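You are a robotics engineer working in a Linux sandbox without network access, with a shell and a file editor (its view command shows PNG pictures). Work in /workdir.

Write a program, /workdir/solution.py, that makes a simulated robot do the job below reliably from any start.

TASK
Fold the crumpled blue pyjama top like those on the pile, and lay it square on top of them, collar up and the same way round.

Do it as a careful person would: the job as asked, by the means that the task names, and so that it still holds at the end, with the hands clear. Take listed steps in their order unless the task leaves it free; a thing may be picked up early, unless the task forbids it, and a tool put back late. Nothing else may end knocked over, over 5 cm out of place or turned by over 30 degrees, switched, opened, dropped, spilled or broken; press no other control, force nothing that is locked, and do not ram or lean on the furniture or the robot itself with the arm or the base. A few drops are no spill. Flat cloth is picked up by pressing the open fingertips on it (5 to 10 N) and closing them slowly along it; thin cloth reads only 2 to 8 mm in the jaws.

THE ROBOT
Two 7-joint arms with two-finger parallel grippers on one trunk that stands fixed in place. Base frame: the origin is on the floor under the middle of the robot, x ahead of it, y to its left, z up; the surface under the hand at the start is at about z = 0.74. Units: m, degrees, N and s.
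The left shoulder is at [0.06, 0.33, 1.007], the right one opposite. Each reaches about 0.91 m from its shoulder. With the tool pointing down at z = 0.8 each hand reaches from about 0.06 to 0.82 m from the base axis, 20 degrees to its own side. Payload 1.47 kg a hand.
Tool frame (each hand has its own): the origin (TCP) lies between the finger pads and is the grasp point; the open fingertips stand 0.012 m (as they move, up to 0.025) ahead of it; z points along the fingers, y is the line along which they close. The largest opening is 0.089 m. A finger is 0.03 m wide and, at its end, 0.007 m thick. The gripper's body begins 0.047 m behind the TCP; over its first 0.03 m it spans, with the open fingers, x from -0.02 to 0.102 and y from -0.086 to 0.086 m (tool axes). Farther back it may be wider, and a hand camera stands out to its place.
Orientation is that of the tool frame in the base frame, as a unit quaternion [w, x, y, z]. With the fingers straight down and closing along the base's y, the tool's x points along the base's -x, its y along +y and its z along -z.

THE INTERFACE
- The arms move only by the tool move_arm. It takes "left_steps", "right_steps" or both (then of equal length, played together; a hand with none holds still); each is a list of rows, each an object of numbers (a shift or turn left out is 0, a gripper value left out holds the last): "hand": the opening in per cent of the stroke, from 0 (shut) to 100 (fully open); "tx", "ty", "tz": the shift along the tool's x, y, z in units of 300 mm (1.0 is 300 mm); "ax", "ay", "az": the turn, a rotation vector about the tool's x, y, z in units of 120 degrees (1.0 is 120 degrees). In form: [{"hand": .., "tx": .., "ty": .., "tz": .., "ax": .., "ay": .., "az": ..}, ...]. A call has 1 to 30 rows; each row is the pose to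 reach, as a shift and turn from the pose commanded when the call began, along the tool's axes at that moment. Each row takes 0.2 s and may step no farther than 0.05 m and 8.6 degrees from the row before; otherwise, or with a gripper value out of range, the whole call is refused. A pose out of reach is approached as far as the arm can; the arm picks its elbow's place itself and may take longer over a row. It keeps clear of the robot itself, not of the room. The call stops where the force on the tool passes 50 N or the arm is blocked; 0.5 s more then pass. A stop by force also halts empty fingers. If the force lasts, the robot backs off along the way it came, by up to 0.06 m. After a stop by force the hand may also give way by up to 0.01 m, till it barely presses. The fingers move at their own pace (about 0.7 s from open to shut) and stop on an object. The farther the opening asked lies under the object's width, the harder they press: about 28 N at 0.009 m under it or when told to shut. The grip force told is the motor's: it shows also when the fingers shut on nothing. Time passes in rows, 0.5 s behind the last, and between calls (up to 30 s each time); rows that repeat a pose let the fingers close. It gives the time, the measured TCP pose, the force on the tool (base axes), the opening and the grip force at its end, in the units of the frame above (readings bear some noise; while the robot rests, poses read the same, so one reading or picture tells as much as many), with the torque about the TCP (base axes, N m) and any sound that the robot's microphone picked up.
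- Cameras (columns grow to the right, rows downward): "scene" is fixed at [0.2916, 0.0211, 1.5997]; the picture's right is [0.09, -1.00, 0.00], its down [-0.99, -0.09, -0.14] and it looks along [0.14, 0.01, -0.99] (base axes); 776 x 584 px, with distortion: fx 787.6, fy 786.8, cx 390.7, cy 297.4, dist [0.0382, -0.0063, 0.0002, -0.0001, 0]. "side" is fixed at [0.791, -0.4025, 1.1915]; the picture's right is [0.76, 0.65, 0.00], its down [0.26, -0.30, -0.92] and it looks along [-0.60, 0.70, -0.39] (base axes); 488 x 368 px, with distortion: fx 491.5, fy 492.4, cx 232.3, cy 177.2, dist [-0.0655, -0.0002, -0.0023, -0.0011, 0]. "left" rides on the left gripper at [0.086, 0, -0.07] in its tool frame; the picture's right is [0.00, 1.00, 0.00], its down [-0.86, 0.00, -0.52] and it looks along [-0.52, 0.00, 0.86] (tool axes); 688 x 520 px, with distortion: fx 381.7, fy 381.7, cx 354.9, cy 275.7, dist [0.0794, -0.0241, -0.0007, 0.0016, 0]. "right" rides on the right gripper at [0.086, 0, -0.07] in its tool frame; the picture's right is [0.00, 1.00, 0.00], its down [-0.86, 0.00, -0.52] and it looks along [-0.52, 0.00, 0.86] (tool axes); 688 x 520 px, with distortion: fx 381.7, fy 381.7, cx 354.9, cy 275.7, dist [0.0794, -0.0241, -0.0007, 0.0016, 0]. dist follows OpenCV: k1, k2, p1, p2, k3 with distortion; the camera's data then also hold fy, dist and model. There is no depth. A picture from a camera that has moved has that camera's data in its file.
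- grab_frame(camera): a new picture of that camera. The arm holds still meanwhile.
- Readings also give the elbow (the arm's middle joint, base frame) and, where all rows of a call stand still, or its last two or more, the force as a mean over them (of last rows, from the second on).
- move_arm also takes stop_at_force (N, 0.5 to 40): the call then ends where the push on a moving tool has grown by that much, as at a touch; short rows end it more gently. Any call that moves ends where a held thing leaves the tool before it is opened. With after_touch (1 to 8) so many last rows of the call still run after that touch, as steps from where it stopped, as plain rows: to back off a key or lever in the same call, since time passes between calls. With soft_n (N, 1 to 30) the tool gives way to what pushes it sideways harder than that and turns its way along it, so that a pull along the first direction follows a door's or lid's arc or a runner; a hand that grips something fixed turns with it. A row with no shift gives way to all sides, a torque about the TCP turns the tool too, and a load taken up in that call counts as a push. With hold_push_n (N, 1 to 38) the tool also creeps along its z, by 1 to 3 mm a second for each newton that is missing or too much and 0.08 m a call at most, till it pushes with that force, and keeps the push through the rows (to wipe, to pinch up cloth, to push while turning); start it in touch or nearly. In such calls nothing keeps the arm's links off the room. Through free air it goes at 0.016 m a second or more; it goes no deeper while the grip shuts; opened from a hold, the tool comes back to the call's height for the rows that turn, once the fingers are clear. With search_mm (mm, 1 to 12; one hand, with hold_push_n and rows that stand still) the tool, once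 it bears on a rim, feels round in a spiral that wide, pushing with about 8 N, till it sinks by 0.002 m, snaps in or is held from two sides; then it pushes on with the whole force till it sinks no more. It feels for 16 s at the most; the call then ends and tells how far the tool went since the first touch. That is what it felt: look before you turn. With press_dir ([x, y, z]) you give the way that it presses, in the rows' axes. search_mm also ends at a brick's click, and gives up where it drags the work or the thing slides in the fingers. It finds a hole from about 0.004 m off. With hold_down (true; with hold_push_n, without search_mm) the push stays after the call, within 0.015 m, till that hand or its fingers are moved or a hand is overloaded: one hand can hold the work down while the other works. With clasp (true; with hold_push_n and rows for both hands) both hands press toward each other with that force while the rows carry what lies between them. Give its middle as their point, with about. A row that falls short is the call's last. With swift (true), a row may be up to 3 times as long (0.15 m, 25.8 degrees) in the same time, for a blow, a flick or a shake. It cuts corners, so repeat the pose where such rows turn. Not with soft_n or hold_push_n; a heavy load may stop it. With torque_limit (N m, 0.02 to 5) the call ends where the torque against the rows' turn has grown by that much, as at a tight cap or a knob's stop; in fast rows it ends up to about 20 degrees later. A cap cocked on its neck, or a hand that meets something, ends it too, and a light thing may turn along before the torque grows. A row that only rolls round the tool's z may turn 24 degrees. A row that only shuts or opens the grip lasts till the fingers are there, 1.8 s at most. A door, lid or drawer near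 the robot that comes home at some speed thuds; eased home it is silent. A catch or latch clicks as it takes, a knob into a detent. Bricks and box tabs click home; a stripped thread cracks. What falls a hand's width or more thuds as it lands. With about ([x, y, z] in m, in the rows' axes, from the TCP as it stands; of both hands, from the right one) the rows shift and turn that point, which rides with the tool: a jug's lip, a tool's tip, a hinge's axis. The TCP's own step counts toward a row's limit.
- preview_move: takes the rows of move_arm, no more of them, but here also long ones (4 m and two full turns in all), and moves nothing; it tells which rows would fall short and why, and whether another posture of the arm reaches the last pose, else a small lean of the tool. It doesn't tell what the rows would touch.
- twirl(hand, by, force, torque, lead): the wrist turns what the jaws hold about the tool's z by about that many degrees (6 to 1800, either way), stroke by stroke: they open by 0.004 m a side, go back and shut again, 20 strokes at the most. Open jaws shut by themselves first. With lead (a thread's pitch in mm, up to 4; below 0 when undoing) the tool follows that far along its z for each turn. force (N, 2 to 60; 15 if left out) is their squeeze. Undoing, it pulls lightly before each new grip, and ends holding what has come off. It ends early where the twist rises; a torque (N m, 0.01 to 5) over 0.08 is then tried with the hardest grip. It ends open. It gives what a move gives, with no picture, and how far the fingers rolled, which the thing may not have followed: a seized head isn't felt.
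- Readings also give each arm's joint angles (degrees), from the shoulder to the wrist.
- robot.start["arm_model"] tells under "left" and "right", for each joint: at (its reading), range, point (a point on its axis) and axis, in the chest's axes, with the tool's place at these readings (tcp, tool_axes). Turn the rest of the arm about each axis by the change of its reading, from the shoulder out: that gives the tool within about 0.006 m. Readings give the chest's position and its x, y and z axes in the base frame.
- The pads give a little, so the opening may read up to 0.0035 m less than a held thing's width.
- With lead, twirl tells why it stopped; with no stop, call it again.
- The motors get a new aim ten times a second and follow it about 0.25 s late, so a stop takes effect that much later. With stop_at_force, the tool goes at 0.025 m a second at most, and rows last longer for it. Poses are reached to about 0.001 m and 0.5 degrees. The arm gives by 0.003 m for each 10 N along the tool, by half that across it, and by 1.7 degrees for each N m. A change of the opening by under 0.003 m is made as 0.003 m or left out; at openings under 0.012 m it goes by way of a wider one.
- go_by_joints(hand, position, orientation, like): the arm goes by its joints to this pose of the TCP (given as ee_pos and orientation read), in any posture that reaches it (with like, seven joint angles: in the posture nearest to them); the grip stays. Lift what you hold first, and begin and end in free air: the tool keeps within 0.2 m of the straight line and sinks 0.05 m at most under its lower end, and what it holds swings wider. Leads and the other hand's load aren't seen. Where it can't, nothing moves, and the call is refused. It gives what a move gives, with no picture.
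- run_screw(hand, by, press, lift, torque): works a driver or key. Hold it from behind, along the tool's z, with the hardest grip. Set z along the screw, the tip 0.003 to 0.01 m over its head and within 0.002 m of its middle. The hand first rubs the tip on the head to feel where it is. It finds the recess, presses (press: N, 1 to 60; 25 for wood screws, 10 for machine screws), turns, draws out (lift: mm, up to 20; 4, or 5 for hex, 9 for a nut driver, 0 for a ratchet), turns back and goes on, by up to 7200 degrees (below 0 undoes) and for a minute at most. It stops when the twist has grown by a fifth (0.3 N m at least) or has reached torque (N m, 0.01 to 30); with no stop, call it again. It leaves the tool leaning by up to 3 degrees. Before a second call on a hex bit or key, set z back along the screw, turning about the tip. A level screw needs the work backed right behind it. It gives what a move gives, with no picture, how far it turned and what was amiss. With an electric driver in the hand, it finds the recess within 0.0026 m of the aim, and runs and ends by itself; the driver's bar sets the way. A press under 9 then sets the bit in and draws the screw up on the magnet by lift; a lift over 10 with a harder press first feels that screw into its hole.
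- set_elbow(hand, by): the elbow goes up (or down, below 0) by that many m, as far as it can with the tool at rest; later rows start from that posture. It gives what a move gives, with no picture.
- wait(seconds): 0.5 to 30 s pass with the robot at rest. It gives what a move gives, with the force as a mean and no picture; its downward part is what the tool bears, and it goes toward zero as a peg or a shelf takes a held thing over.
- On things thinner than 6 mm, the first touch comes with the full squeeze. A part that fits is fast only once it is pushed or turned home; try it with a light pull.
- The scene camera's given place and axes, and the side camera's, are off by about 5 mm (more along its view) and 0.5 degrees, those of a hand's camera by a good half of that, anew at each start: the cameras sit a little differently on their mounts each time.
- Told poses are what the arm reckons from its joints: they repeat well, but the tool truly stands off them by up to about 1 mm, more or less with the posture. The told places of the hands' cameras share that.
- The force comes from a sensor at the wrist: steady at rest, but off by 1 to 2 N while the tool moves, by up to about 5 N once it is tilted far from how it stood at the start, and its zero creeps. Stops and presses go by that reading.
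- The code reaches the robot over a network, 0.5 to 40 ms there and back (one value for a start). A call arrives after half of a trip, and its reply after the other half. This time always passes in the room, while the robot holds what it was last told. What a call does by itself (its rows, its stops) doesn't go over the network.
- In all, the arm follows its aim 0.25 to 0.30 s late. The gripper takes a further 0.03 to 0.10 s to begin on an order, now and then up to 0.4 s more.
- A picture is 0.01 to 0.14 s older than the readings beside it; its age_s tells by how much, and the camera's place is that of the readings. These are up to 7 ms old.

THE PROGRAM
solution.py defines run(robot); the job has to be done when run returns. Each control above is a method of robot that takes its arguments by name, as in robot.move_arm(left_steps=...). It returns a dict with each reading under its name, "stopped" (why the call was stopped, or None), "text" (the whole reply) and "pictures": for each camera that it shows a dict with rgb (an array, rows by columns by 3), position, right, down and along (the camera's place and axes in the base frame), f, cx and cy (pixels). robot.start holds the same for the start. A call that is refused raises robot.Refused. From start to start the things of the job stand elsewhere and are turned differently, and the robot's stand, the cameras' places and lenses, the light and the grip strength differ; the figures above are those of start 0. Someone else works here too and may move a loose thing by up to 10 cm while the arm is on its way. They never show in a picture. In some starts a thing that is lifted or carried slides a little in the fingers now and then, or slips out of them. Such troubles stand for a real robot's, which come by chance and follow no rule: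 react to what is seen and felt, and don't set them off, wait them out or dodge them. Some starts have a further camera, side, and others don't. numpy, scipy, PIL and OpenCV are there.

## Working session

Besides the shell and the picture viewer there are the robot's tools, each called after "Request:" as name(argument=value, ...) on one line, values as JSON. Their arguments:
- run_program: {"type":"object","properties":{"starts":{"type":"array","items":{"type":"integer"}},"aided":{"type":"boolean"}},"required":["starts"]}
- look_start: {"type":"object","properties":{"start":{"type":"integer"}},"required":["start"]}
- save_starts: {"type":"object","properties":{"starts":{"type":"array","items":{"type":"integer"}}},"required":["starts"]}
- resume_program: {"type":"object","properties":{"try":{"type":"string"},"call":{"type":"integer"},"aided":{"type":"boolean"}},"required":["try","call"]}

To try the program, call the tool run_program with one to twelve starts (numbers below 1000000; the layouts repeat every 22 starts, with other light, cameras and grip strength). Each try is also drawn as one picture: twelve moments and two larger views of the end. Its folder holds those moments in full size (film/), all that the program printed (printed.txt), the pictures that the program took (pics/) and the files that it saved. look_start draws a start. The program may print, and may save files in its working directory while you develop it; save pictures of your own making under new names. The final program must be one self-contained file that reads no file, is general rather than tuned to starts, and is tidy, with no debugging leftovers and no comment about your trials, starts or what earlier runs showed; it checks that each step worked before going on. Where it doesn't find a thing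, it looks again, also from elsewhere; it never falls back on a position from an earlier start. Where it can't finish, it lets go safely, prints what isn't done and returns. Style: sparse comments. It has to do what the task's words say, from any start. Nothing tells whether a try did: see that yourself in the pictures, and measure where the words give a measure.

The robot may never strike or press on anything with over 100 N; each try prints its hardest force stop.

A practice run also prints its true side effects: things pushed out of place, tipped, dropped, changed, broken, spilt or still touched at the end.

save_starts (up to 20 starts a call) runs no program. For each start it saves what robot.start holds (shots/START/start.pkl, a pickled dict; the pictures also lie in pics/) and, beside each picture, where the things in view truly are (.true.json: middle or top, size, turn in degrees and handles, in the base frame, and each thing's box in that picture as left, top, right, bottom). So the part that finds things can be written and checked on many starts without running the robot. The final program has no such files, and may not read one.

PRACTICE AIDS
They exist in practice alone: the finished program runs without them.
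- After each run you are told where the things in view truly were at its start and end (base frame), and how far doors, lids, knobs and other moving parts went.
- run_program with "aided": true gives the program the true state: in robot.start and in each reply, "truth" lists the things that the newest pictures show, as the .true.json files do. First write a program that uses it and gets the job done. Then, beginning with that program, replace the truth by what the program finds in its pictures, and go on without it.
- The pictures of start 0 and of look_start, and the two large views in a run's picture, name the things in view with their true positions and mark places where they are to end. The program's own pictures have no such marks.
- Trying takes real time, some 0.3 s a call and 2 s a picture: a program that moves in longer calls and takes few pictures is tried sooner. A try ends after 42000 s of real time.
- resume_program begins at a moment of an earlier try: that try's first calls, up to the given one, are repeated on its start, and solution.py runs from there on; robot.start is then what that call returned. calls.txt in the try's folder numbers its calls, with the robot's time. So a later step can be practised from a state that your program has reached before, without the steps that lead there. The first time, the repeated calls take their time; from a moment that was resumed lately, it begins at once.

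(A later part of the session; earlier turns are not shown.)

```bash
cd /workdir; cat src/a_head.py src/b_arms.py
```

```text
"""Spread a crumpled top, fold it like those on the pile and lay it on them.

A hand pose is [x, y, z, yaw, lean_x, lean_y]: the place of the shut fingertips,
the heading of the camera's side, and the way the fingers lean (degrees).
"""
import collections
import contextlib
import dataclasses
import itertools
import math

import cv2
import numpy as np
from scipy import ndimage, stats
from scipy.spatial.transform import Rotation

HANDS = ('left', 'right')
SIDE = {'left': 1, 'right': -1}
TIP = 0.025
STROKE = 0.089
TABLE_HEIGHT = 0.74


class Trouble(Exception):
    """A step failed; the job goes on from a new look."""


class GiveUp(Exception):
    """The job can't be finished."""


def unit(v):
    v = np.asarray(v, float)
    return v / np.maximum(np.linalg.norm(v, axis=-1, keepdims=True), 1e-9)


def length(v):
    return np.linalg.norm(v, axis=-1)


def across(v):
    return np.stack([-v[..., 1], v[..., 0]], -1)


def heading(v):
    return np.degrees(np.arctan2(v[..., 1], v[..., 0]))


def way(degrees):
    return np.stack([np.cos(np.radians(degrees)), np.sin(np.radians(degrees))], -1)


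def dot(a, b):
    return (a * b).sum(-1)


def turned(points, degrees):
    u = way(degrees)
    return points[..., :1] * u + points[..., 1:] * across(u)


def excess(value, scale):
    return (np.maximum(value, 0) / scale) ** 2


def wrap(degrees, period=360):
    return (degrees + period / 2) % period - period / 2


# ---------------------------------------------------------------- arms

UPPER_ARM, FOREARM, WRIST_OFFSET, HAND_LENGTH = 0.298, 0.351, 0.076, 0.272
HAND_BALLS = np.array([[0, 0, -0.025, 0.028], [0, 0.035, -0.09, 0.04], [0, -0.035, -0.09, 0.04],
                       [-0.01, 0, -0.135, 0.06], [0.095, 0, -0.11, 0.028], [0, 0, -0.2, 0.05],
                       [0, 0, -0.27, 0.058]])
ARM_RADII = np.r_[HAND_BALLS[:, 3], 0.072, 0.055, 0.055, 0.06, 0.072]
YAW_RANGE = 155
ELBOW_ROOM = 0.04


def tool_axes(poses):
    poses = np.atleast_2d(poses)
    lean = Rotation.from_rotvec(np.c_[poses[:, 5], -poses[:, 4], np.zeros(len(poses))], degrees=True)
    return (lean * Rotation.from_euler('z', poses[:, 3:4], degrees=True)).as_matrix() * [1, -1, -1]


def pose_of(tip, axes, about):
    """The pose with these tool axes whose yaw is nearest to `about`."""
    lean = unit(axes[:2, 2]) * math.degrees(math.acos(min(1.0, -axes[2, 2])))
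    yaw = heading((tool_axes(np.r_[tip, 0, lean])[0].T @ axes)[:2, 0] * [1, -1])
    return np.r_[tip, about + wrap(yaw - about), lean]


def lean_axis(poses):
    angle = np.radians(length(poses[:, 4:]))[:, None]
    return np.c_[unit(poses[:, 4:]) * np.sin(angle), -np.cos(angle)]


def shifted(pose, xy=(0.0, 0.0), z=0.0):
    return pose + np.r_[xy, z, 0, 0, 0]


def tip_retreat(gap):
    return 0.013 * (gap / STROKE) ** 2


def overhang(pose, gap):
    """How far the lowest corner of the fingers lies under the pose's point."""
    x, y, z = abs(tool_axes(pose)[0, 2])
    return max(0.008 * x, 0.0155 * x - 0.004 * z) + (gap / 2 + 0.007) * y - tip_retreat(gap) * z


class Arms:
    """Reach, clearance and motion of the two arms."""

    def __init__(self, robot):
        self.robot = robot
        self.state = dict(robot.start)
        self.shoulder = {'left': np.array([0.06, 0.33, 1.007]), 'right': np.array([0.06, -0.33, 1.007])}
        self.elbow_room = dict.fromkeys(HANDS, ELBOW_ROOM)

    def bearing(self, hand, points):
        return heading(np.asarray(points)[..., :2] - self.shoulder[hand][:2])

    def pose(self, hand):
        w, x, y, z = self.state[hand + '_orientation']
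        axes = Rotation.from_quat([x, y, z, w]).as_matrix()
        tip = np.array(self.state[hand + '_ee_pos']) + TIP * axes[:, 2]
        return pose_of(tip, axes, self.bearing(hand, tip) + SIDE[hand] * self.state[hand + '_joint angles'][6])

    def gap(self, hand):
        return self.state[hand + '_finger_gap']

    def force(self, hand):
        return np.array(self.state[hand + '_ft_force'])

    def limb(self, hand, poses):
        """The places of wrist and elbow, with the elbow up."""
        axis, shoulder = lean_axis(poses), self.shoulder[hand]
        flange = poses[:, :3] - HAND_LENGTH * axis
        out = unit((flange - shoulder) * [1, 1, 0])
        wrist = flange - WRIST_OFFSET * unit(out - dot(out, axis)[:, None] * axis)
        span = np.clip(length(wrist - shoulder), 0.1, UPPER_ARM + FOREARM - 1e-3)[:, None]
        chord = unit(wrist - shoulder)
        along = (UPPER_ARM ** 2 - FOREARM ** 2 + span ** 2) / (2 * span)
        up = unit([0, 0, 1] - chord[:, 2:] * chord)
        return wrist, shoulder + along * chord + np.sqrt(np.maximum(UPPER_ARM ** 2 - along ** 2, 0)) * up

    def extension(self, hand, poses):
        """The wrist's distance from the shoulder, a margin (degrees) from being cramped, and how far the elbow is back."""
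        wrist, elbow = self.limb(hand, poses)
        chord = wrist - self.shoulder[hand]
        slopes = [heading(np.c_[-v[:, 2], dot(v[:, :2], unit(chord[:, :2]))]) for v in (wrist - elbow, lean_axis(poses))]
        out, back = (dot(v[:, :2], way(self.bearing(hand, poses))) for v in (chord, self.shoulder[hand] - elbow))
        return length(chord), np.minimum(slopes[0] - slopes[1] - 18, (out - 0.15) * 200), back

    def reaches(self, hand, poses):
        poses = np.atleast_2d(poses)
        span, margin, _ = self.extension(hand, poses)
        return (span < 0.638) & (margin > 0) & (abs(poses[:, 3] - self.bearing(hand, poses)) < YAW_RANGE)

    def strain(self, hand, points, z=None):
        """A rough cost of having the hand at the points; without a height, of pinching there."""
        radius = length(points - self.shoulder[hand][:2])
        most = 0.845 if z is None else np.interp(z, [0.74, 1.0, 1.2, 1.3], [0.86, 0.88, 0.84, 0.78])
        return (excess(radius - most + 0.16, 0.1) + excess(0.33 - radius, 0.05)
                + (z is None) * excess(radius - 0.785, 0.02) + 50 * ((radius > most) | (points[..., 0] < 0.21)))

    def pair_strain(self, left, right, z=None):
        """A rough cost of having both hands at the points, each beside the other's arm."""
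        cost = self.strain('left', left, z) + self.strain('right', right, z)
        for hand, own, other in (('left', left, right), ('right', right, left)):
            arm, apart = unit(own - self.shoulder[hand][:2]), other - own
            beside = np.where(dot(apart, arm) > 0, length(apart), -SIDE[hand] * dot(apart, across(arm)))
            cost = cost + excess(np.minimum(0.25, length(apart)) - beside, 0.05)
        return cost

    def leaned(self, hand, poses):
        """The poses, leaning outward or inward as far as the arm's reach needs."""
        poses = np.array(np.atleast_2d(poses), float)
        outward = way(self.bearing(hand, poses))
        for _ in range(70):
            span, margin, back = self.extension(hand, poses)
            lean = dot(poses[:, 4:], outward)
            far = (span > 0.63) & (lean < np.where(poses[:, 2] > 0.9, 70, 52))
            near = ((margin < 6) | (back > self.elbow_room[hand])) & (span < 0.6) & (lean > -25)
            if not (far | near).any():
                break
            poses[:, 4:] += 1.5 * outward * (far * 1.0 - near)[:, None]
        return poses

    def balls(self, hand, poses):
        poses = np.atleast_2d(poses)
        wrist, elbow = self.limb(hand, poses)
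        forearm = wrist[:, None] + np.linspace(0, 1, 5)[:, None] * (elbow - wrist)[:, None]
        tool = poses[:, None, :3] + np.einsum('nij,kj->nki', tool_axes(poses), HAND_BALLS[:, :3])
        return np.concatenate([tool, forearm], 1)

    def clearance(self, poses):
        """The least room between the arms; a hand without poses stays where it is."""
        a, b = (self.balls(h, poses[h] if h in poses else self.pose(h)) for h in HANDS)
        return (length(a[:, :, None] - b[:, None]) - ARM_RADII[:, None] - ARM_RADII).min()

    def trace(self, keys, begin=None, step=0.045):
        """Poses, row by row, along the straight legs between the key poses."""
        keys = {h: np.vstack([begin[h] if begin else self.pose(h), k]) for h, k in keys.items()}
        count = min(len(k) for k in keys.values())
        ticks = np.linspace(0, count - 1, 16 * (count - 1) + 1)
        fine = {h: self.leaned(h, np.c_[[np.interp(ticks, range(count), c) for c in k.T]].T)
                for h, k in keys.items()}
        effort = np.zeros(len(ticks) - 1)
        for h, poses in fine.items():
            extra = poses - np.c_[[np.interp(ticks, range(count), c) for c in keys[h].T]].T
            poses -= extra[0] * np.maximum(0, 1 - ticks)[:, None]
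            change = np.diff(poses, axis=0)
            turn = np.hypot(change[:, 3], length(change[:, 4:]))
            effort = np.maximum(effort, np.maximum(length(change[:, :3]) / step, turn / 7.5))
        spent = np.r_[0, np.cumsum(effort + 1e-6)]
        marks = np.concatenate([np.linspace(a, b, max(1, math.ceil(b - a - 0.05)) + 1)[1:]
                                for a, b in zip(spent[:-1:16], spent[16::16])])
        return {h: np.c_[[np.interp(marks, spent, c) for c in poses.T]].T for h, poses in fine.items()}

    def feasible(self, rows, idle=None):
        return (all(self.reaches(h, poses).all() for h, poses in rows.items())
                and self.clearance({**(idle or {}), **rows}) > 0.012)

    def play(self, rows, gaps=None, **options):
        """Send poses row by row, with one opening or one for each row."""
        count = len(next(iter(rows.values())))
        for first in range(0, count, 30):
            steps = {}
            for hand, poses in rows.items():
                now = self.pose(hand)
                axes = tool_axes(now)[0]
                part = np.array(poses[first:first + 30])
                aims = tool_axes(part)
                shifts = (part[:, :3] - TIP * aims[:, :, 2] - now[:3] + TIP * axes[:, 2]) @ axes
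                turns = Rotation.from_matrix(axes.T @ aims).as_rotvec(degrees=True)
                values, last = np.c_[shifts / 0.3, turns / 120], np.zeros(6)
                for row in values:
                    change = row - last
                    last += change / max(1, length(change[:3]) * 0.3 / 0.049, length(change[3:]) * 120 / 8.4)
                    row[:] = last
                steps[hand + '_steps'] = [dict(zip(('tx', 'ty', 'tz', 'ax', 'ay', 'az'), row))
                                          for row in values.tolist()]
                if gaps is not None:
                    for row, gap in zip(steps[hand + '_steps'], np.broadcast_to(gaps, count)[first:]):
                        row['hand'] = min(100.0, 100 * float(gap) / STROKE)
            self.state = self.robot.move_arm(**steps, **options)
            if self.state['stopped'] and 'stop_at_force' not in options:
                raise Trouble(self.state['stopped'])

    def move(self, keys, gaps=None, step=0.045, **options):
        self.play(self.trace(keys, step=step), gaps, **options)

    def travel(self, goals, gaps=None):
        """Move through free air: together, else in turn, if need be by way of the parking places."""
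        least = min(0.006, self.clearance({}) - 0.003)
        parked = {h: [self.parked(h)] for h in HANDS}
        middle = np.mean([keys[0][:2] for keys in goals.values()], 0)
        above = {h: [shifted(keys[0], z=0.12), *keys] for h, keys in goals.items()}
        apart = {h: [shifted(keys[0], 0.07 * unit(keys[0][:2] - middle), 0.05), *keys] for h, keys in goals.items()}
        for ahead, goal in itertools.product(([], [parked], *([{h: parked[h]}] for h in HANDS)), (goals, above, apart)):
            for order in ([goal], *([{h: goal[h]} for h in hands] for hands in itertools.permutations(goal))):
                at, moves = {h: self.pose(h) for h in HANDS}, []
                for keys in ahead + order:
                    moves.append(self.trace(keys, at))
                    if self.clearance({**at, **moves[-1]}) <= least:
                        break
                    at.update({h: rows[-1] for h, rows in moves[-1].items()})
                else:
                    for rows in moves:
                        self.play(rows, gaps)
                    return
        raise Trouble('the arms are in each other\'s way')

    def parked(self, hand):
        return np.array([0.46, SIDE[hand] * 0.35, 1.16, 0, 0, 0])

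    def unwind(self, hand, pose):
        """Go to the pose with the elbow up and the wrist far from its limits."""
        pose = self.leaned(hand, pose)[0]
        axes = tool_axes(pose)[0]
        x, y, z, w = Rotation.from_matrix(axes).as_quat().tolist()
        bearing = float(self.bearing(hand, pose))
        like = [-SIDE[hand] * bearing, -10, 0, 95, 0, 65, SIDE[hand] * float(pose[3] - bearing)]
        try:
            self.state = self.robot.go_by_joints(hand=hand, position=(pose[:3] - TIP * axes[:, 2]).tolist(),
                                                 orientation=[w, x, y, z], like=like)
        except self.robot.Refused:
            self.travel({hand: [pose]})

    def elbow_astray(self, hand):
        return length(self.balls(hand, self.pose(hand))[0, -1] - self.state[hand + '_elbow']) > 0.09

    def raise_elbow(self, hand):
        if 35 < abs(self.state[hand + '_joint angles'][2]) < 145 or self.elbow_astray(hand):
            try:
                self.state = self.robot.set_elbow(hand=hand, by=0.15)
            except self.robot.Refused:
                pass

    def grip_choices(self, hand, spot, z, goal, turn=0.0):
        """Poses for a pinch at the spot with their costs, cheapest first; the hand goes on to the goal, turning."""
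        bearing = self.bearing(hand, spot.point)
        yaws = heading(spot.closing) + 90 + np.arange(-450, 450, 15.0)
        yaw, pitch, roll = (g.ravel() for g in np.meshgrid(
            yaws[abs(yaws - bearing) < YAW_RANGE - 4], np.arange(-25, 41, 5.0), np.unique([0, spot.roll / 2, spot.roll])))
        jaws = across(way(yaw))
        lean = way(yaw) * pitch[:, None] + jaws * (roll * (jaws @ spot.inward))[:, None]
        poses = np.c_[np.tile([*spot.point, z], (len(yaw), 1)), yaw, lean]
        twist = abs(yaw + turn - self.bearing(hand, goal))
        cost = (spot.care * (wrap(yaw - heading(spot.closing) - 90, 180) / 30) ** 2 + ((spot.roll - roll) / 20) ** 2
                + (pitch / 28) ** 2 + excess(abs(pitch) - 25, 6)
                + 0.3 * ((yaw - bearing) / 90) ** 2 + 0.3 * (twist / 90) ** 2 + excess(twist - YAW_RANGE + 8, 12))
        good = self.reaches(hand, poses) & self.reaches(hand, shifted(poses, z=0.05))
        order = np.argsort(cost[good])
        return poses[good][order], cost[good][order]

    def grips(self, choices, limit=6):
        """The cheapest unlike sets of pinch poses, with their costs, that keep the hands apart."""
        if not all(len(cost) for _, cost in choices.values()):
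            return []
        if len(choices) == 1:
            (hand, (poses, cost)), = choices.items()
            ranked = ((c, {hand: p}) for p, c in zip(poses, cost))
        else:
            ranked = self.grip_pairs(*choices['left'], *choices['right'])
        found = []
        for cost, poses in ranked:
            if all(max(abs(poses[h][3:] - other[h][3:]).max() for h in poses) > 19 for _, other in found):
                found.append((cost, poses))
                if len(found) == limit:
                    break
        return found

    def grip_pairs(self, left, left_cost, right, right_cost):
        a, b = self.balls('left', left[:160]), self.balls('right', right[:160])
        total = left_cost[:160, None] + right_cost[:160]
        order = np.argsort(total, axis=None)
        for batch in np.array_split(order, max(1, len(order) // 500)):
            i, j = np.unravel_index(batch, total.shape)
            room = (length(a[i][:, :, None] - b[j][:, None]) - ARM_RADII[:, None] - ARM_RADII).min((1, 2))
            for k in np.flatnonzero(room > 0.02):
                yield total[i[k], j[k]], {'left': left[i[k]], 'right': right[j[k]]}
```

```bash
cd /workdir; cat src/f_hands.py
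```

```text
# ---------------------------------------------------------------- handling cloth

OPENING, LET_GO = 0.034, 0.024
PRESS = 7.5
MOST_PINCHES = 44
LAY_RUN = 0.07
FOLD_ROLL, LAY_ROLL = 40, 30
TURNS = np.arange(0, 360, 10)
HAND_CORNERS = np.array([[0, 0.066, -0.072], [0, -0.066, -0.072], [0.1, 0, -0.072]])
WITHDRAWAL = [(0, 0), (0, 0), (0.018, 0.009), (0.04, 0.026), (0.055, 0.06), (0.06, 0.1)]

Plan = collections.namedtuple('Plan', 'cost spots poses keys ends onward centre')


@dataclasses.dataclass
class Spot:
    """A place to pinch, with the way into the cloth and the line along which the jaws should close."""
    point: np.ndarray
    inward: np.ndarray
    closing: np.ndarray
    care: float = 0.3
    thickness: float = 0.005
    opening: float = OPENING
    roll: float = 0.0

    def shut(self, pose):
        """The pose after a pinch in which the inner finger has stayed in its place."""
        jaws = tool_axes(pose)[0, :2, 1]
        return shifted(pose, jaws * np.clip(1.4 * jaws @ self.inward, -1, 1) * self.opening / 2)


@dataclasses.dataclass
class Hang:
    """Cloth on the hands: the held points, the outline and the way up, all in the cloth's own axes."""
    held: np.ndarray
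    shape: np.ndarray
    upward: np.ndarray

    def depths(self):
        return self.held @ self.upward - (self.shape @ self.upward).min()

    def flipped(self):
        return Hang(*(part * [-1, 1] for part in (self.held, self.shape, self.upward)))


class Placements:
    """The ways in which cloth can lie on the free table; a call takes points of its own axes to each of them."""

    def __init__(self, bench):
        grid = np.meshgrid(np.arange(bench.edge + 0.08, 0.8, 0.015), np.arange(-0.4, 0.45, 0.02))
        places = np.stack(grid, -1).reshape(-1, 2)
        places = places[sample(bench.clear, places) < -0.07]
        self.centre, self.turn = np.repeat(places, len(TURNS), 0), np.tile(TURNS, len(places))

    def __call__(self, points):
        return self.centre + turned(np.atleast_2d(points)[:, None], self.turn)


def twisting(degrees):
    return (wrap(degrees) / 110) ** 4


class Hands:
    """Pinching, laying and folding."""

    def __init__(self, arms, bench):
        self.arms, self.bench = arms, bench
        self.holding, self.released, self.pinches = set(), [], 0

    def just_held(self, point):
        return any(length(point - place) < 0.07 for place in self.released)

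    def over_pile(self, poses):
        """Whether the gripper's body stays above the pile."""
        corners = poses[:, None, :3] + np.einsum('nij,kj->nki', tool_axes(poses), HAND_CORNERS)
        low = corners[corners[..., 2] < self.bench.pile_height + 0.006]
        return (sample(self.bench.off_pile, low[:, :2]) > 0.015).all()

    def feasible(self, poses, keys):
        """Whether the hands can come down on the poses and then follow the keys."""
        over = {h: self.arms.leaned(h, shifted(p, z=0.11))[0] for h, p in poses.items()}
        idle = {h: self.arms.parked(h) for h in HANDS if h not in poses}
        rows = self.arms.trace({h: [p, *keys[h]] for h, p in poses.items()}, over)
        return self.arms.feasible(rows, idle) and all(map(self.over_pile, rows.values()))

    def choices(self, spots, goals, turn=0.0):
        return {h: self.arms.grip_choices(h, s, self.bench.floor(s.point) + 0.01, goals[h], turn)
                for h, s in spots.items()}

    def holds(self, hand):
        return self.arms.gap(hand) > 0.001

    def check_hold(self):
        if not all(self.holds(h) for h in self.holding):
            raise Trouble('the cloth is not in the fingers')

    def press_on(self, spots, poses):
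        """Set the open fingertips on the spots, with a light push."""
        arms, resting = self.arms, {}
        for hand, pose in poses.items():
            spot = spots[hand]
            cloth = max(0.003, spot.thickness - spot.opening * abs(tool_axes(pose)[0, 2, 1]))
            resting[hand] = shifted(pose, z=self.bench.floor(spot.point) + cloth + overhang(pose, spot.opening) - pose[2])
        for hand in set(HANDS) - set(poses):
            arms.travel({hand: [arms.parked(hand)]})
        arms.travel({h: [shifted(p, z=0.11)] for h, p in resting.items()}, spot.opening)
        for hand in poses:
            arms.raise_elbow(hand)
        arms.move({h: [shifted(p, z=0.06)] for h, p in resting.items()})
        zero = {h: arms.force(h)[2] for h in poses}
        arms.move({h: [shifted(p, z=0.008), p] for h, p in resting.items()})
        for _ in range(20):
            push = {h: arms.force(h)[2] - zero[h] for h in poses}
            if all(5 <= p <= 10 for p in push.values()):
                break
            arms.play({h: [shifted(arms.pose(h), z=-0.004 if p < 0.8 else (p - PRESS) * 0.0004)]
                       for h, p in push.items()})

    def pinch(self, spots, poses):
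        if self.pinches == MOST_PINCHES:
            raise GiveUp('too many steps have failed')
        self.pinches += 1
        self.press_on(spots, poses)
        share, rows = np.array([0.25, 0.5, 0.75, 1, 1]), {}
        for hand, spot in spots.items():
            pose, gaps = self.arms.pose(hand), spot.opening * (1 - share)
            rows[hand] = pose + share[:, None] * (spot.shut(pose) - pose)
            rows[hand][:, 2] += [overhang(pose, max(gap, spot.thickness)) - overhang(pose, spot.opening) for gap in gaps]
        self.holding = set(poses)
        self.arms.play(rows, gaps)
        self.check_hold()

    def release(self, onward=np.zeros(2)):
        """Open a little and draw the fingers off the cloth, onward where the arms can."""
        arms = self.arms
        poses, self.holding = {h: arms.pose(h) for h in self.holding}, set()
        self.released = [pose[:2] for pose in poses.values()]
        for share in (1, 0.5, 0):
            rows = {h: arms.leaned(h, [shifted(p, onward * share * far, z) for far, z in WITHDRAWAL])
                    for h, p in poses.items()}
            if arms.feasible(rows):
                break
        arms.play(rows, LET_GO + max(arms.gap(h) for h in poses) - 0.005)

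    def set_down(self):
        """After a failed step: bring what is still held down on the free table and let go."""
        arms, bench = self.arms, self.bench
        try:
            for hand in [h for h in self.holding if not self.holds(h)]:
                self.holding.remove(hand)
                arms.move({hand: [shifted(arms.pose(hand), z=0.06)]}, 0.05)
                if self.holding and arms.pose(hand)[2] > bench.pile_height + 0.12:
                    arms.travel({hand: [arms.parked(hand)]})
            poses = {h: arms.pose(h) for h in self.holding}
            if poses and min(p[2] for p in poses.values()) > bench.pile_height + 0.06:
                middle = np.mean([p[:3] for p in poses.values()], 0)
                over = bench.workplace - middle[:2]
                arms.move({h: [shifted(p, over), shifted(p, over, bench.height + 0.08 - middle[2])]
                           for h, p in poses.items()})
                bench.middle = bench.workplace
        except Trouble:
            pass
        if self.holding:
            with contextlib.suppress(Trouble):
                self.release()

    def attempt(self, step, plan):
        """Whether the step ran to its end; the hands are empty after it either way."""
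        try:
            step(plan)
        except Trouble:
            self.set_down()
            return False
        return True

    def rolled(self, hand, pose, drag, roll):
        """The pose leaning back against the drag by about `roll`, with its sideways lean kept if the reach allows."""
        pitch, rolls = pose[4:] @ across(drag), np.arange(-40, 41, 5.0)
        poses = np.tile(pose, (len(rolls), 1))
        poses[:, 4:] = pitch * across(drag) - rolls[:, None] * drag
        poses = self.arms.leaned(hand, poses)
        return poses[np.argmin(((poses[:, 4:] @ across(drag) - pitch) / 10) ** 2 + ((poses[:, 4:] @ drag + roll) / 30) ** 2)]

    def let_go_pose(self, hand, pick, place, turn, drag, roll):
        limits = self.arms.bearing(hand, place) + np.array([-1, 1]) * (YAW_RANGE - 10)
        pose = self.rolled(hand, np.r_[place, np.clip(pick[3] + turn, *limits), turned(pick[4:], turn)], drag, roll)
        return shifted(pose, z=overhang(pose, LET_GO))

    def route(self, picks, ends, drag, depths, floor):
        """Key poses from the pinch up to a free hang, from where the cloth is drawn out along `drag`."""
        tops, short = {}, max(depths.values()) < 0.25
        for hand, end in ends.items():
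            top = shifted(end, -drag * (depths[hand] + LAY_RUN), floor + depths[hand] + 0.035 - end[2])
            tops[hand] = self.rolled(hand, top, drag, 0)
        before, after = (np.mean([p[:2] for p in poses.values()], 0) for poses in (picks, tops))
        stages = ((0, 0.3), (0.03, 1), (0.5, 1), (1, 1)) if short else ((0.03, 0.2), (0.25, 0.65), (0.6, 0.95), (1, 1))
        keys = {}
        for hand, pick in picks.items():
            a, b = pick[:2] - before, tops[hand][:2] - after
            keys[hand] = []
            for share, rise in stages:
                key = pick + share * (tops[hand] - pick)
                key[4:] = pick[4:] + rise * (tops[hand][4:] - pick[4:])
                key[:2] = before + share * (after - before) + (
                    max(length(a) - 0.006 * rise, 0) * way(heading(a) + share * wrap(heading(b) - heading(a))))
                key[2] = pick[2] + rise * (tops[hand][2] - pick[2])
                keys[hand].append(key)
        return keys

    def plan_carry(self, hand, spot, place, turn, drag, depth):
        """A pinch and a path that lay a folded edge on the pile, as level in the fingers as it was taken."""
        arms, floor = self.arms, self.bench.pile_height
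        for cost, poses in arms.grips(self.choices({hand: spot}, {hand: place}, turn), 12):
            pick = spot.shut(poses[hand])
            axes = Rotation.from_euler('z', turn, degrees=True).as_matrix() @ tool_axes(pick)[0]
            rolled = math.degrees(math.atan2(-axes[:2, 2] @ drag, -axes[2, 2]))
            for roll in range(LAY_ROLL, -36, -5):
                tipping = Rotation.from_rotvec(np.r_[across(drag), 0] * (roll - rolled), degrees=True).as_matrix()
                end = pose_of(np.r_[place, floor + 0.007 + spot.thickness], tipping @ axes, pick[3] + turn)
                end = shifted(end, z=overhang(end, LET_GO))
                if abs(arms.leaned(hand, end) - end).max() < 1:
                    keys = self.route({hand: pick}, {hand: end}, drag, {hand: depth}, floor)
                    if self.feasible({hand: pick}, {hand: keys[hand] + [end, shifted(end, z=0.09)]}):
                        cost += ((LAY_ROLL - roll) / 30) ** 2 + arms.strain(hand, place, floor)
                        return Plan(cost, {hand: spot}, poses, keys, {hand: end}, drag, self.bench.pile.centre)
        return None

    def plan_move(self, spots, places, turn, drag, depths):
        """Pinch poses and paths that lay the spots at the places on the table, or None."""
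        floor = self.bench.height
        for cost, poses in self.arms.grips(self.choices(spots, places, turn)):
            picks = {h: spots[h].shut(p) for h, p in poses.items()}
            for roll in (LAY_ROLL, 0):
                ends = {h: self.let_go_pose(h, p, np.r_[places[h], floor + 0.007 + spots[h].thickness], turn, drag, roll)
                        for h, p in picks.items()}
                keys = self.route(picks, ends, drag, depths, floor)
                if self.feasible(picks, {h: keys[h] + [ends[h], shifted(ends[h], z=0.09)] for h in keys}):
                    return Plan(cost, spots, poses, keys, ends, drag, None)
        return None

    def lay_costs(self, hang, place):
        """For each order of the hands: what it costs to draw the hanging cloth out into each placement."""
        arms, bench = self.arms, self.bench
        rim, ends = place(np.vstack([hang.shape, resample(hang.shape, 0.07)])), place(hang.held)
        drag, high = turned(hang.upward, place.turn), bench.height + hang.depths().max()
        tops = ends - drag * (hang.depths()[:, None, None] + LAY_RUN)
        trail = np.vstack([rim - drag * LAY_RUN, rim])
        cost = (excess(sample(bench.clear, trail) + 0.015, 0.015).max(0) + bench.off_table_sides(tops).max(0)
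                + excess(sample(bench.roomy, ends) + 0.1, 0.02).max(0)
                + excess(bench.edge + 0.02 - rim[..., 0], 0.04).max(0)
                + (trail[..., 0].min(0) < bench.edge) * (drag[:, 1] / 0.3) ** 2
                + 50 * ((ends[..., 0] < bench.edge + 0.02) | (sample(bench.clear, ends) > -0.015)).any(0))
        if len(ends) == 1:
            return {(h,): cost + arms.strain(h, ends[0], bench.height) + 0.5 * arms.strain(h, tops[0], high)
                    + excess(bench.edge + 0.12 - tops[0][:, 0], 0.03) for h in HANDS}
        return {HANDS[::order]: cost + 0.5 * arms.pair_strain(*ends[::order], bench.height)
                + 0.3 * arms.pair_strain(*(ends[::order] + 0.05 * drag), bench.height).clip(0, 20)
                + 0.3 * arms.pair_strain(*tops[::order], high) for order in (1, -1)}

    def plan_lay(self, spots, place, hangs):
        """The best way to hang the cloth from the spots and lay it out; each hang comes with what each placement costs later."""
        options, picks = [], np.array([spot.point for spot in spots])
        for hang, later in hangs:
            ends = place(hang.held)
            twist = wrap(heading(ends[0] - ends[-1]) - heading(picks[0] - picks[-1]))
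            for hands, cost in self.lay_costs(hang, place).items():
                cost = cost + later + twisting(twist) + (
                    self.arms.pair_strain(**dict(zip(hands, picks))) if len(hands) == 2 else self.arms.strain(*hands, *picks))
                for _ in range(8):
                    k = np.argmin(cost)
                    options.append((cost[k], hands, hang, k, twist[k]))
                    cost = np.where(length(ends - ends[:, k:k + 1]).max(0) < 0.035, np.inf, cost)
        for cost, hands, hang, k, twist in sorted(options, key=lambda option: option[0]):
            plan = cost < 200 and self.plan_move(dict(zip(hands, spots)), dict(zip(hands, place(hang.held)[:, k])), twist,
                                                 turned(hang.upward, place.turn[k]), dict(zip(hands, hang.depths())))
            if plan:
                return plan._replace(cost=cost + 0.5 * plan.cost, centre=place(hang.shape.mean(0))[0, k])
        return None

    def stretch(self, ends):
        """Draw the hands apart till the cloth between them is taut; the ends are brought to that width."""
        arms = self.arms

        def span(poses):
            return poses['left'][:3] - poses['right'][:3]

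        def widened(poses, width):
            change = unit(span(poses)) * (width - length(span(poses))) / 2
            return {h: shifted(p, SIDE[h] * change[:2], SIDE[h] * change[2]) for h, p in poses.items()}

        slack = None
        while True:
            now = {h: arms.pose(h) for h in HANDS}
            width = length(span(now))
            pull = (arms.force('right') - arms.force('left')) @ unit(span(now)) / 2
            slack = min(pull, 0.2) if slack is None else slack
            wider, last = widened(now, width + 0.028), widened(ends, width + 0.028)
            if (pull > slack + 0.55 or width > 0.47 or not arms.feasible(arms.trace({h: [wider[h], last[h]] for h in HANDS}))
                    or any(p[0] < self.bench.edge or sample(self.bench.clear, p[None, :2])[0] > 0 for p in last.values())):
                return widened(ends, width - np.clip((pull - slack - 0.7) * 0.012, 0, 0.022))
            arms.move({h: [p] for h, p in wider.items()})
            self.check_hold()

    def lay(self, plan):
        arms = self.arms
        self.pinch(plan.spots, plan.poses)
        arms.move(plan.keys)
        self.check_hold()
        ends = self.stretch(plan.ends) if len(plan.ends) == 2 else plan.ends
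        arms.move({h: [end] for h, end in ends.items()})
        self.check_hold()
        self.bench.middle = plan.centre
        self.release(plan.onward)

    def arc(self, hand, pick, origin, normal, height, roll, pull):
        radius = max((pick[:2] - origin) @ normal - 0.015 * abs(way(pick[3]) @ normal), 0.04)
        place = np.r_[pick[:2] + (pull - 2 * radius) * normal, self.bench.height + height]
        end = self.let_go_pose(hand, pick, place, 0.0, -normal, roll)
        start, keys = np.r_[pick[:2], self.bench.height + 0.01, pick[3:]], []
        for angle in np.radians(np.arange(30, 181, 30)):
            key = start + (end - start) * angle / math.pi
            key[:2] = pick[:2] + normal * (pull - radius * (1 - math.cos(angle)))
            keys.append(shifted(key, z=min(0.75 * radius + 0.01, radius) * math.sin(angle)))
        return [shifted(keys[0], -pull * normal)] + keys if pull else keys

    def plan_fold(self, spots, origin, normal, height, pull=0.0):
        """Pinch poses and arcs that turn the flap on the normal's side over the line through the origin.

        With `pull` the whole cloth is first drawn that far along the normal.
        """
        plans = []
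        for hands in itertools.permutations(HANDS, len(spots)):
            taken = dict(zip(hands, spots))
            goals = {h: mirrored(s.point, normal, origin @ normal) + pull * normal for h, s in taken.items()}
            for (cost, poses), roll in itertools.product(self.arms.grips(self.choices(taken, goals), 10), (FOLD_ROLL, 0)):
                picks = {h: taken[h].shut(p) for h, p in poses.items()}
                keys = {h: self.arc(h, p, origin, normal, height, roll, pull) for h, p in picks.items()}
                if self.feasible(picks, {h: k + [shifted(k[-1], z=0.09)] for h, k in keys.items()}):
                    cost += sum(self.arms.strain(h, goal, self.bench.height) for h, goal in goals.items()).clip(0, 8) / 2
                    plans.append(Plan(cost, taken, poses, keys, None, -normal, None))
                    break
        return min(plans, key=lambda plan: plan.cost, default=None)

    def fold(self, plan):
        self.pinch(plan.spots, plan.poses)
        self.arms.move(plan.keys, step=0.035)
        self.check_hold()
        self.release(plan.onward)
```

```bash
cd /workdir; cat src/h_job.py
```

```text
# ---------------------------------------------------------------- folding and stacking

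LAST_FRESH_START = 32
SIZE_MARGIN = np.array([0.012, 0.008])
SIDE_BULGE, END_BULGE = 0.009, 0.007
TAPER = np.array([-0.022, 0.005])
FOLD_GRIP = 0.017


class Job:
    def __init__(self, robot):
        self.arms = Arms(robot)
        self.bench = Bench(robot, self.arms)
        self.hands = Hands(self.arms, self.bench)
        self.spreader = Spreader(self.arms, self.bench, self.hands)

    def size(self):
        """The length and width to fold to; the pile's rounded edges make it look a little smaller."""
        return np.array([self.bench.pile.length, self.bench.pile.width]) + SIZE_MARGIN

    def leeway(self):
        """A factor on the limits that grows as the steps run out."""
        return np.interp(self.hands.pinches, [14, LAST_FRESH_START], [1.0, 1.3])

    def flap_spots(self, fit, origin, normal, least):
        """Spots at the cuff and the hem corner of a side, as far as they still lie beyond the crease."""
        blob, lengthwise = fit.blob, way(fit.turn + 90)
        beyond, along = (blob.outline - origin) @ normal, fit.own(blob.outline)[:, 1]
        spots = []
        sleeve, hem = (beyond > least) & (along > 0), (beyond > least) & (along < -0.08)
        if sleeve.any():
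            tip = blob.outline[sleeve][np.argmax((beyond + 0.15 * along)[sleeve])]
            spots.append(spot_inside(blob, tip, unit(-normal - 0.4 * lengthwise), normal, care=0.6))
        if hem.any():
            tip = blob.outline[hem][np.argmax((beyond - 0.7 * along)[hem])]
            spots.append(spot_inside(blob, tip + 0.018 * lengthwise, -normal, inset=EDGE_INSET, care=0.6))
        return spots

    def fold_side(self, fit, side, half_widths, height):
        """Fold one side over, with both hands or corner by corner; the half widths are those at hem and shoulder."""
        for tries in range(5):
            origin, upper = fit.place(np.c_[side * half_widths, [HEM_LINE, COLLAR_LINE]])
            normal = -side * across(unit(upper - origin))
            spots = self.flap_spots(fit, origin, normal, 0.035 if tries else 0.02)
            if not spots:
                return fit
            plans = (self.hands.plan_fold(some, origin + SIDE_BULGE * normal, normal, height)
                     for some in [spots] + [[spot] for spot in spots])
            plan = next((plan for plan in plans if plan and (plan.cost < 10 or len(plan.spots) == 1)), None)
            if not plan:
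                raise Trouble('a side is out of reach')
            self.hands.attempt(self.hands.fold, plan)
            fit = fit.followed(self.bench.look(0.008), origin, normal)
            if fit.error > 0.7:
                raise Trouble('the top has lost its shape')
        raise Trouble('a side does not stay folded')

    def fold_sides(self, fit):
        """Fold both sides in, a little farther at the hem so that the lower half will lie hidden."""
        half_widths = (self.size()[1] + TAPER) / 2
        side = 1 if way(fit.turn)[0] < 0 else -1
        fit = self.fold_side(fit, side, half_widths, 0.012)
        crease, _ = fit.blob.edge(fit.place([0, 0.09]), side * way(fit.turn), 0.16)
        short = np.clip(np.interp(0.09, [HEM_LINE, COLLAR_LINE], half_widths) - abs(fit.own(crease)[0]), -0.016, 0.016)
        fit = self.fold_side(fit, -side, half_widths + 0.5 * short, 0.017)
        return Box(fit.blob, way(fit.turn + 90))

    def plan_half(self, hem, axis, width, crease):
        """Both hands turn the hem up, after drawing the strip hemward if they couldn't reach the collar else."""
        spots = [Spot(hem + EDGE_INSET * axis + aside * across(axis), axis, axis, care=1.0, thickness=0.008)
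                 for aside in (width / 2 - 0.017, 0.017 - width / 2)]
        plans = []
        for pull in PULLS:
            corners = crease - pull * axis + np.outer([0.09, -0.09], across(axis))
            plan = self.hands.plan_fold(spots, crease, -axis, 0.024, pull)
            if plan and sample(self.bench.clear, corners).max() < 0 and corners[:, 0].min() > self.bench.edge + 0.02:
                plans.append(plan._replace(cost=plan.cost + pulling(pull) + self.bench.crease_strain(corners)))
        return min(plans, key=lambda plan: plan.cost, default=None)

    def foldable(self, fit):
        return self.plan_half(fit.place([0, HEM_LINE]), way(fit.turn + 90), self.size()[1] + TAPER[0],
                              fit.place([0, COLLAR_LINE + END_BULGE - self.size()[0]])) is not None

    def check_strip(self, strip):
        sides = [strip.blob.edge(strip.place(0.1), s * across(strip.axis), 0.14)[0] for s in (1, -1)]
        misfit = max(abs(length(sides[0] - sides[1]) + 0.004 - self.size()[1]) / 0.021, strip.spill / 0.024,
                     abs(strip.length - COLLAR_LINE + HEM_LINE) / 0.05, (1 - strip.fill) / 0.13)
        if misfit > self.leeway() and self.hands.pinches < LAST_FRESH_START:
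            raise Trouble('the sides are not folded to the width of the pile')

    def fold_in_half(self, strip):
        for _ in range(3):
            self.check_strip(strip)
            upper = max(self.size()[0], strip.length / 2 + 0.012) - END_BULGE
            (left, _), (right, _) = (strip.blob.edge(strip.place(0.04 - strip.length / 2), s * across(strip.axis), 0.05)
                                     for s in (1, -1))
            hem = strip.place(-strip.length / 2, strip.own((left + right) / 2)[1])
            plan = self.plan_half(hem, strip.axis, length(left - right), strip.place(strip.length / 2 - upper))
            if not plan:
                raise Trouble('the hem is out of reach')
            self.hands.attempt(self.hands.fold, plan)
            strip = Box(self.bench.look(0.014), strip.axis)
            if strip.length < 0.3:
                return strip
        raise Trouble('the hem does not stay folded')

    def plan_carry(self, bundle, aim):
        """Take the bundle by its folded edge, let it hang and lay it on the pile with the printed half up."""
        pile = self.bench.pile
        spot = Spot(bundle.place(0.006 - bundle.length / 2), bundle.axis, bundle.axis,
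                    care=5, thickness=0.012, opening=0.05, roll=24)
        axis = way(heading(pile.axis) + aim[2])
        place = pile.place(*aim[:2]) + (FOLD_GRIP - bundle.length / 2) * axis
        turn = wrap(heading(axis) - heading(bundle.axis) + 180 * (bundle.blob.motif is None))
        plans = [self.hands.plan_carry(hand, spot, place, some, -axis, bundle.length - 0.03)
                 for hand in HANDS for some in (turn, turn - math.copysign(360, turn))]
        if not any(plans):
            raise Trouble('the folded top is out of reach')
        return min(filter(None, plans), key=lambda plan: plan.cost)

    def shape_fault(self, bundle):
        """How far the bundle is from a neat one of the pile's size; the limit is 1."""
        return max(abs([bundle.length, bundle.width] - self.size()).max() / 0.021,
                   bundle.spill / 0.012, (1 - bundle.fill) / 0.13)

    def place_fault(self, top):
        """How far the top is from lying square on the pile, front up and collar to collar; the limit is 1."""
        if top.blob.motif is None:
            return np.inf
        pile, half = self.bench.pile, self.size() / 2
        motif = top.own(top.blob.motif) - [top.length / 2 - COLLAR_LINE + MOTIF[1], 0]
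        return max((abs(pile.own(top.blob.outline)) - half).max() / 0.012,
                   (half - abs(pile.own(top.corners()))).max() / 0.018,
                   abs(wrap(heading(top.axis) - heading(pile.axis))) / 6, abs(motif).max() / 0.028)

    def stack(self, bundle):
        bench, aim = self.bench, np.zeros(3)
        bench.measure_pile(bench.pile.centre)
        for tries in range(5):
            if self.shape_fault(bundle) > 1.8 - 0.3 * min(tries, 2) and self.hands.pinches < LAST_FRESH_START:
                break
            laid = self.hands.attempt(self.hands.lay, self.plan_carry(bundle, aim))
            if not laid and bundle.blob.motif is None:
                bundle = Box(bench.look(0.014), bundle.axis)
                continue
            bundle = bench.look_on_pile()
            if max(self.shape_fault(bundle), self.place_fault(bundle)) < max(self.leeway(), 1 + 0.07 * tries):
                return
            if bundle.blob.motif is None:
                break
            off = np.r_[bench.pile.own(bundle.centre), wrap(heading(bundle.axis) - heading(bench.pile.axis))]
            aim -= laid * 0.5 * np.clip(off, [-0.02, -0.015, -6], [0.02, 0.015, 6])
        raise Trouble('the top does not lie neatly on the pile')

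    def run(self):
        surveyed = False
        for _ in range(8):
            try:
                if not surveyed:
                    self.bench.survey()
                    surveyed = True
                return self.stack(self.fold_in_half(self.fold_sides(self.spreader.spread(self.foldable))))
            except Trouble as trouble:
                reason = trouble
                self.hands.set_down()
            if self.hands.pinches >= LAST_FRESH_START:
                break
        raise GiveUp(reason)


def run(robot):
    job = Job(robot)
    try:
        job.run()
    except (GiveUp, Trouble, robot.Refused) as reason:
        job.hands.set_down()
        print('The top is not folded and stacked:', reason)
```

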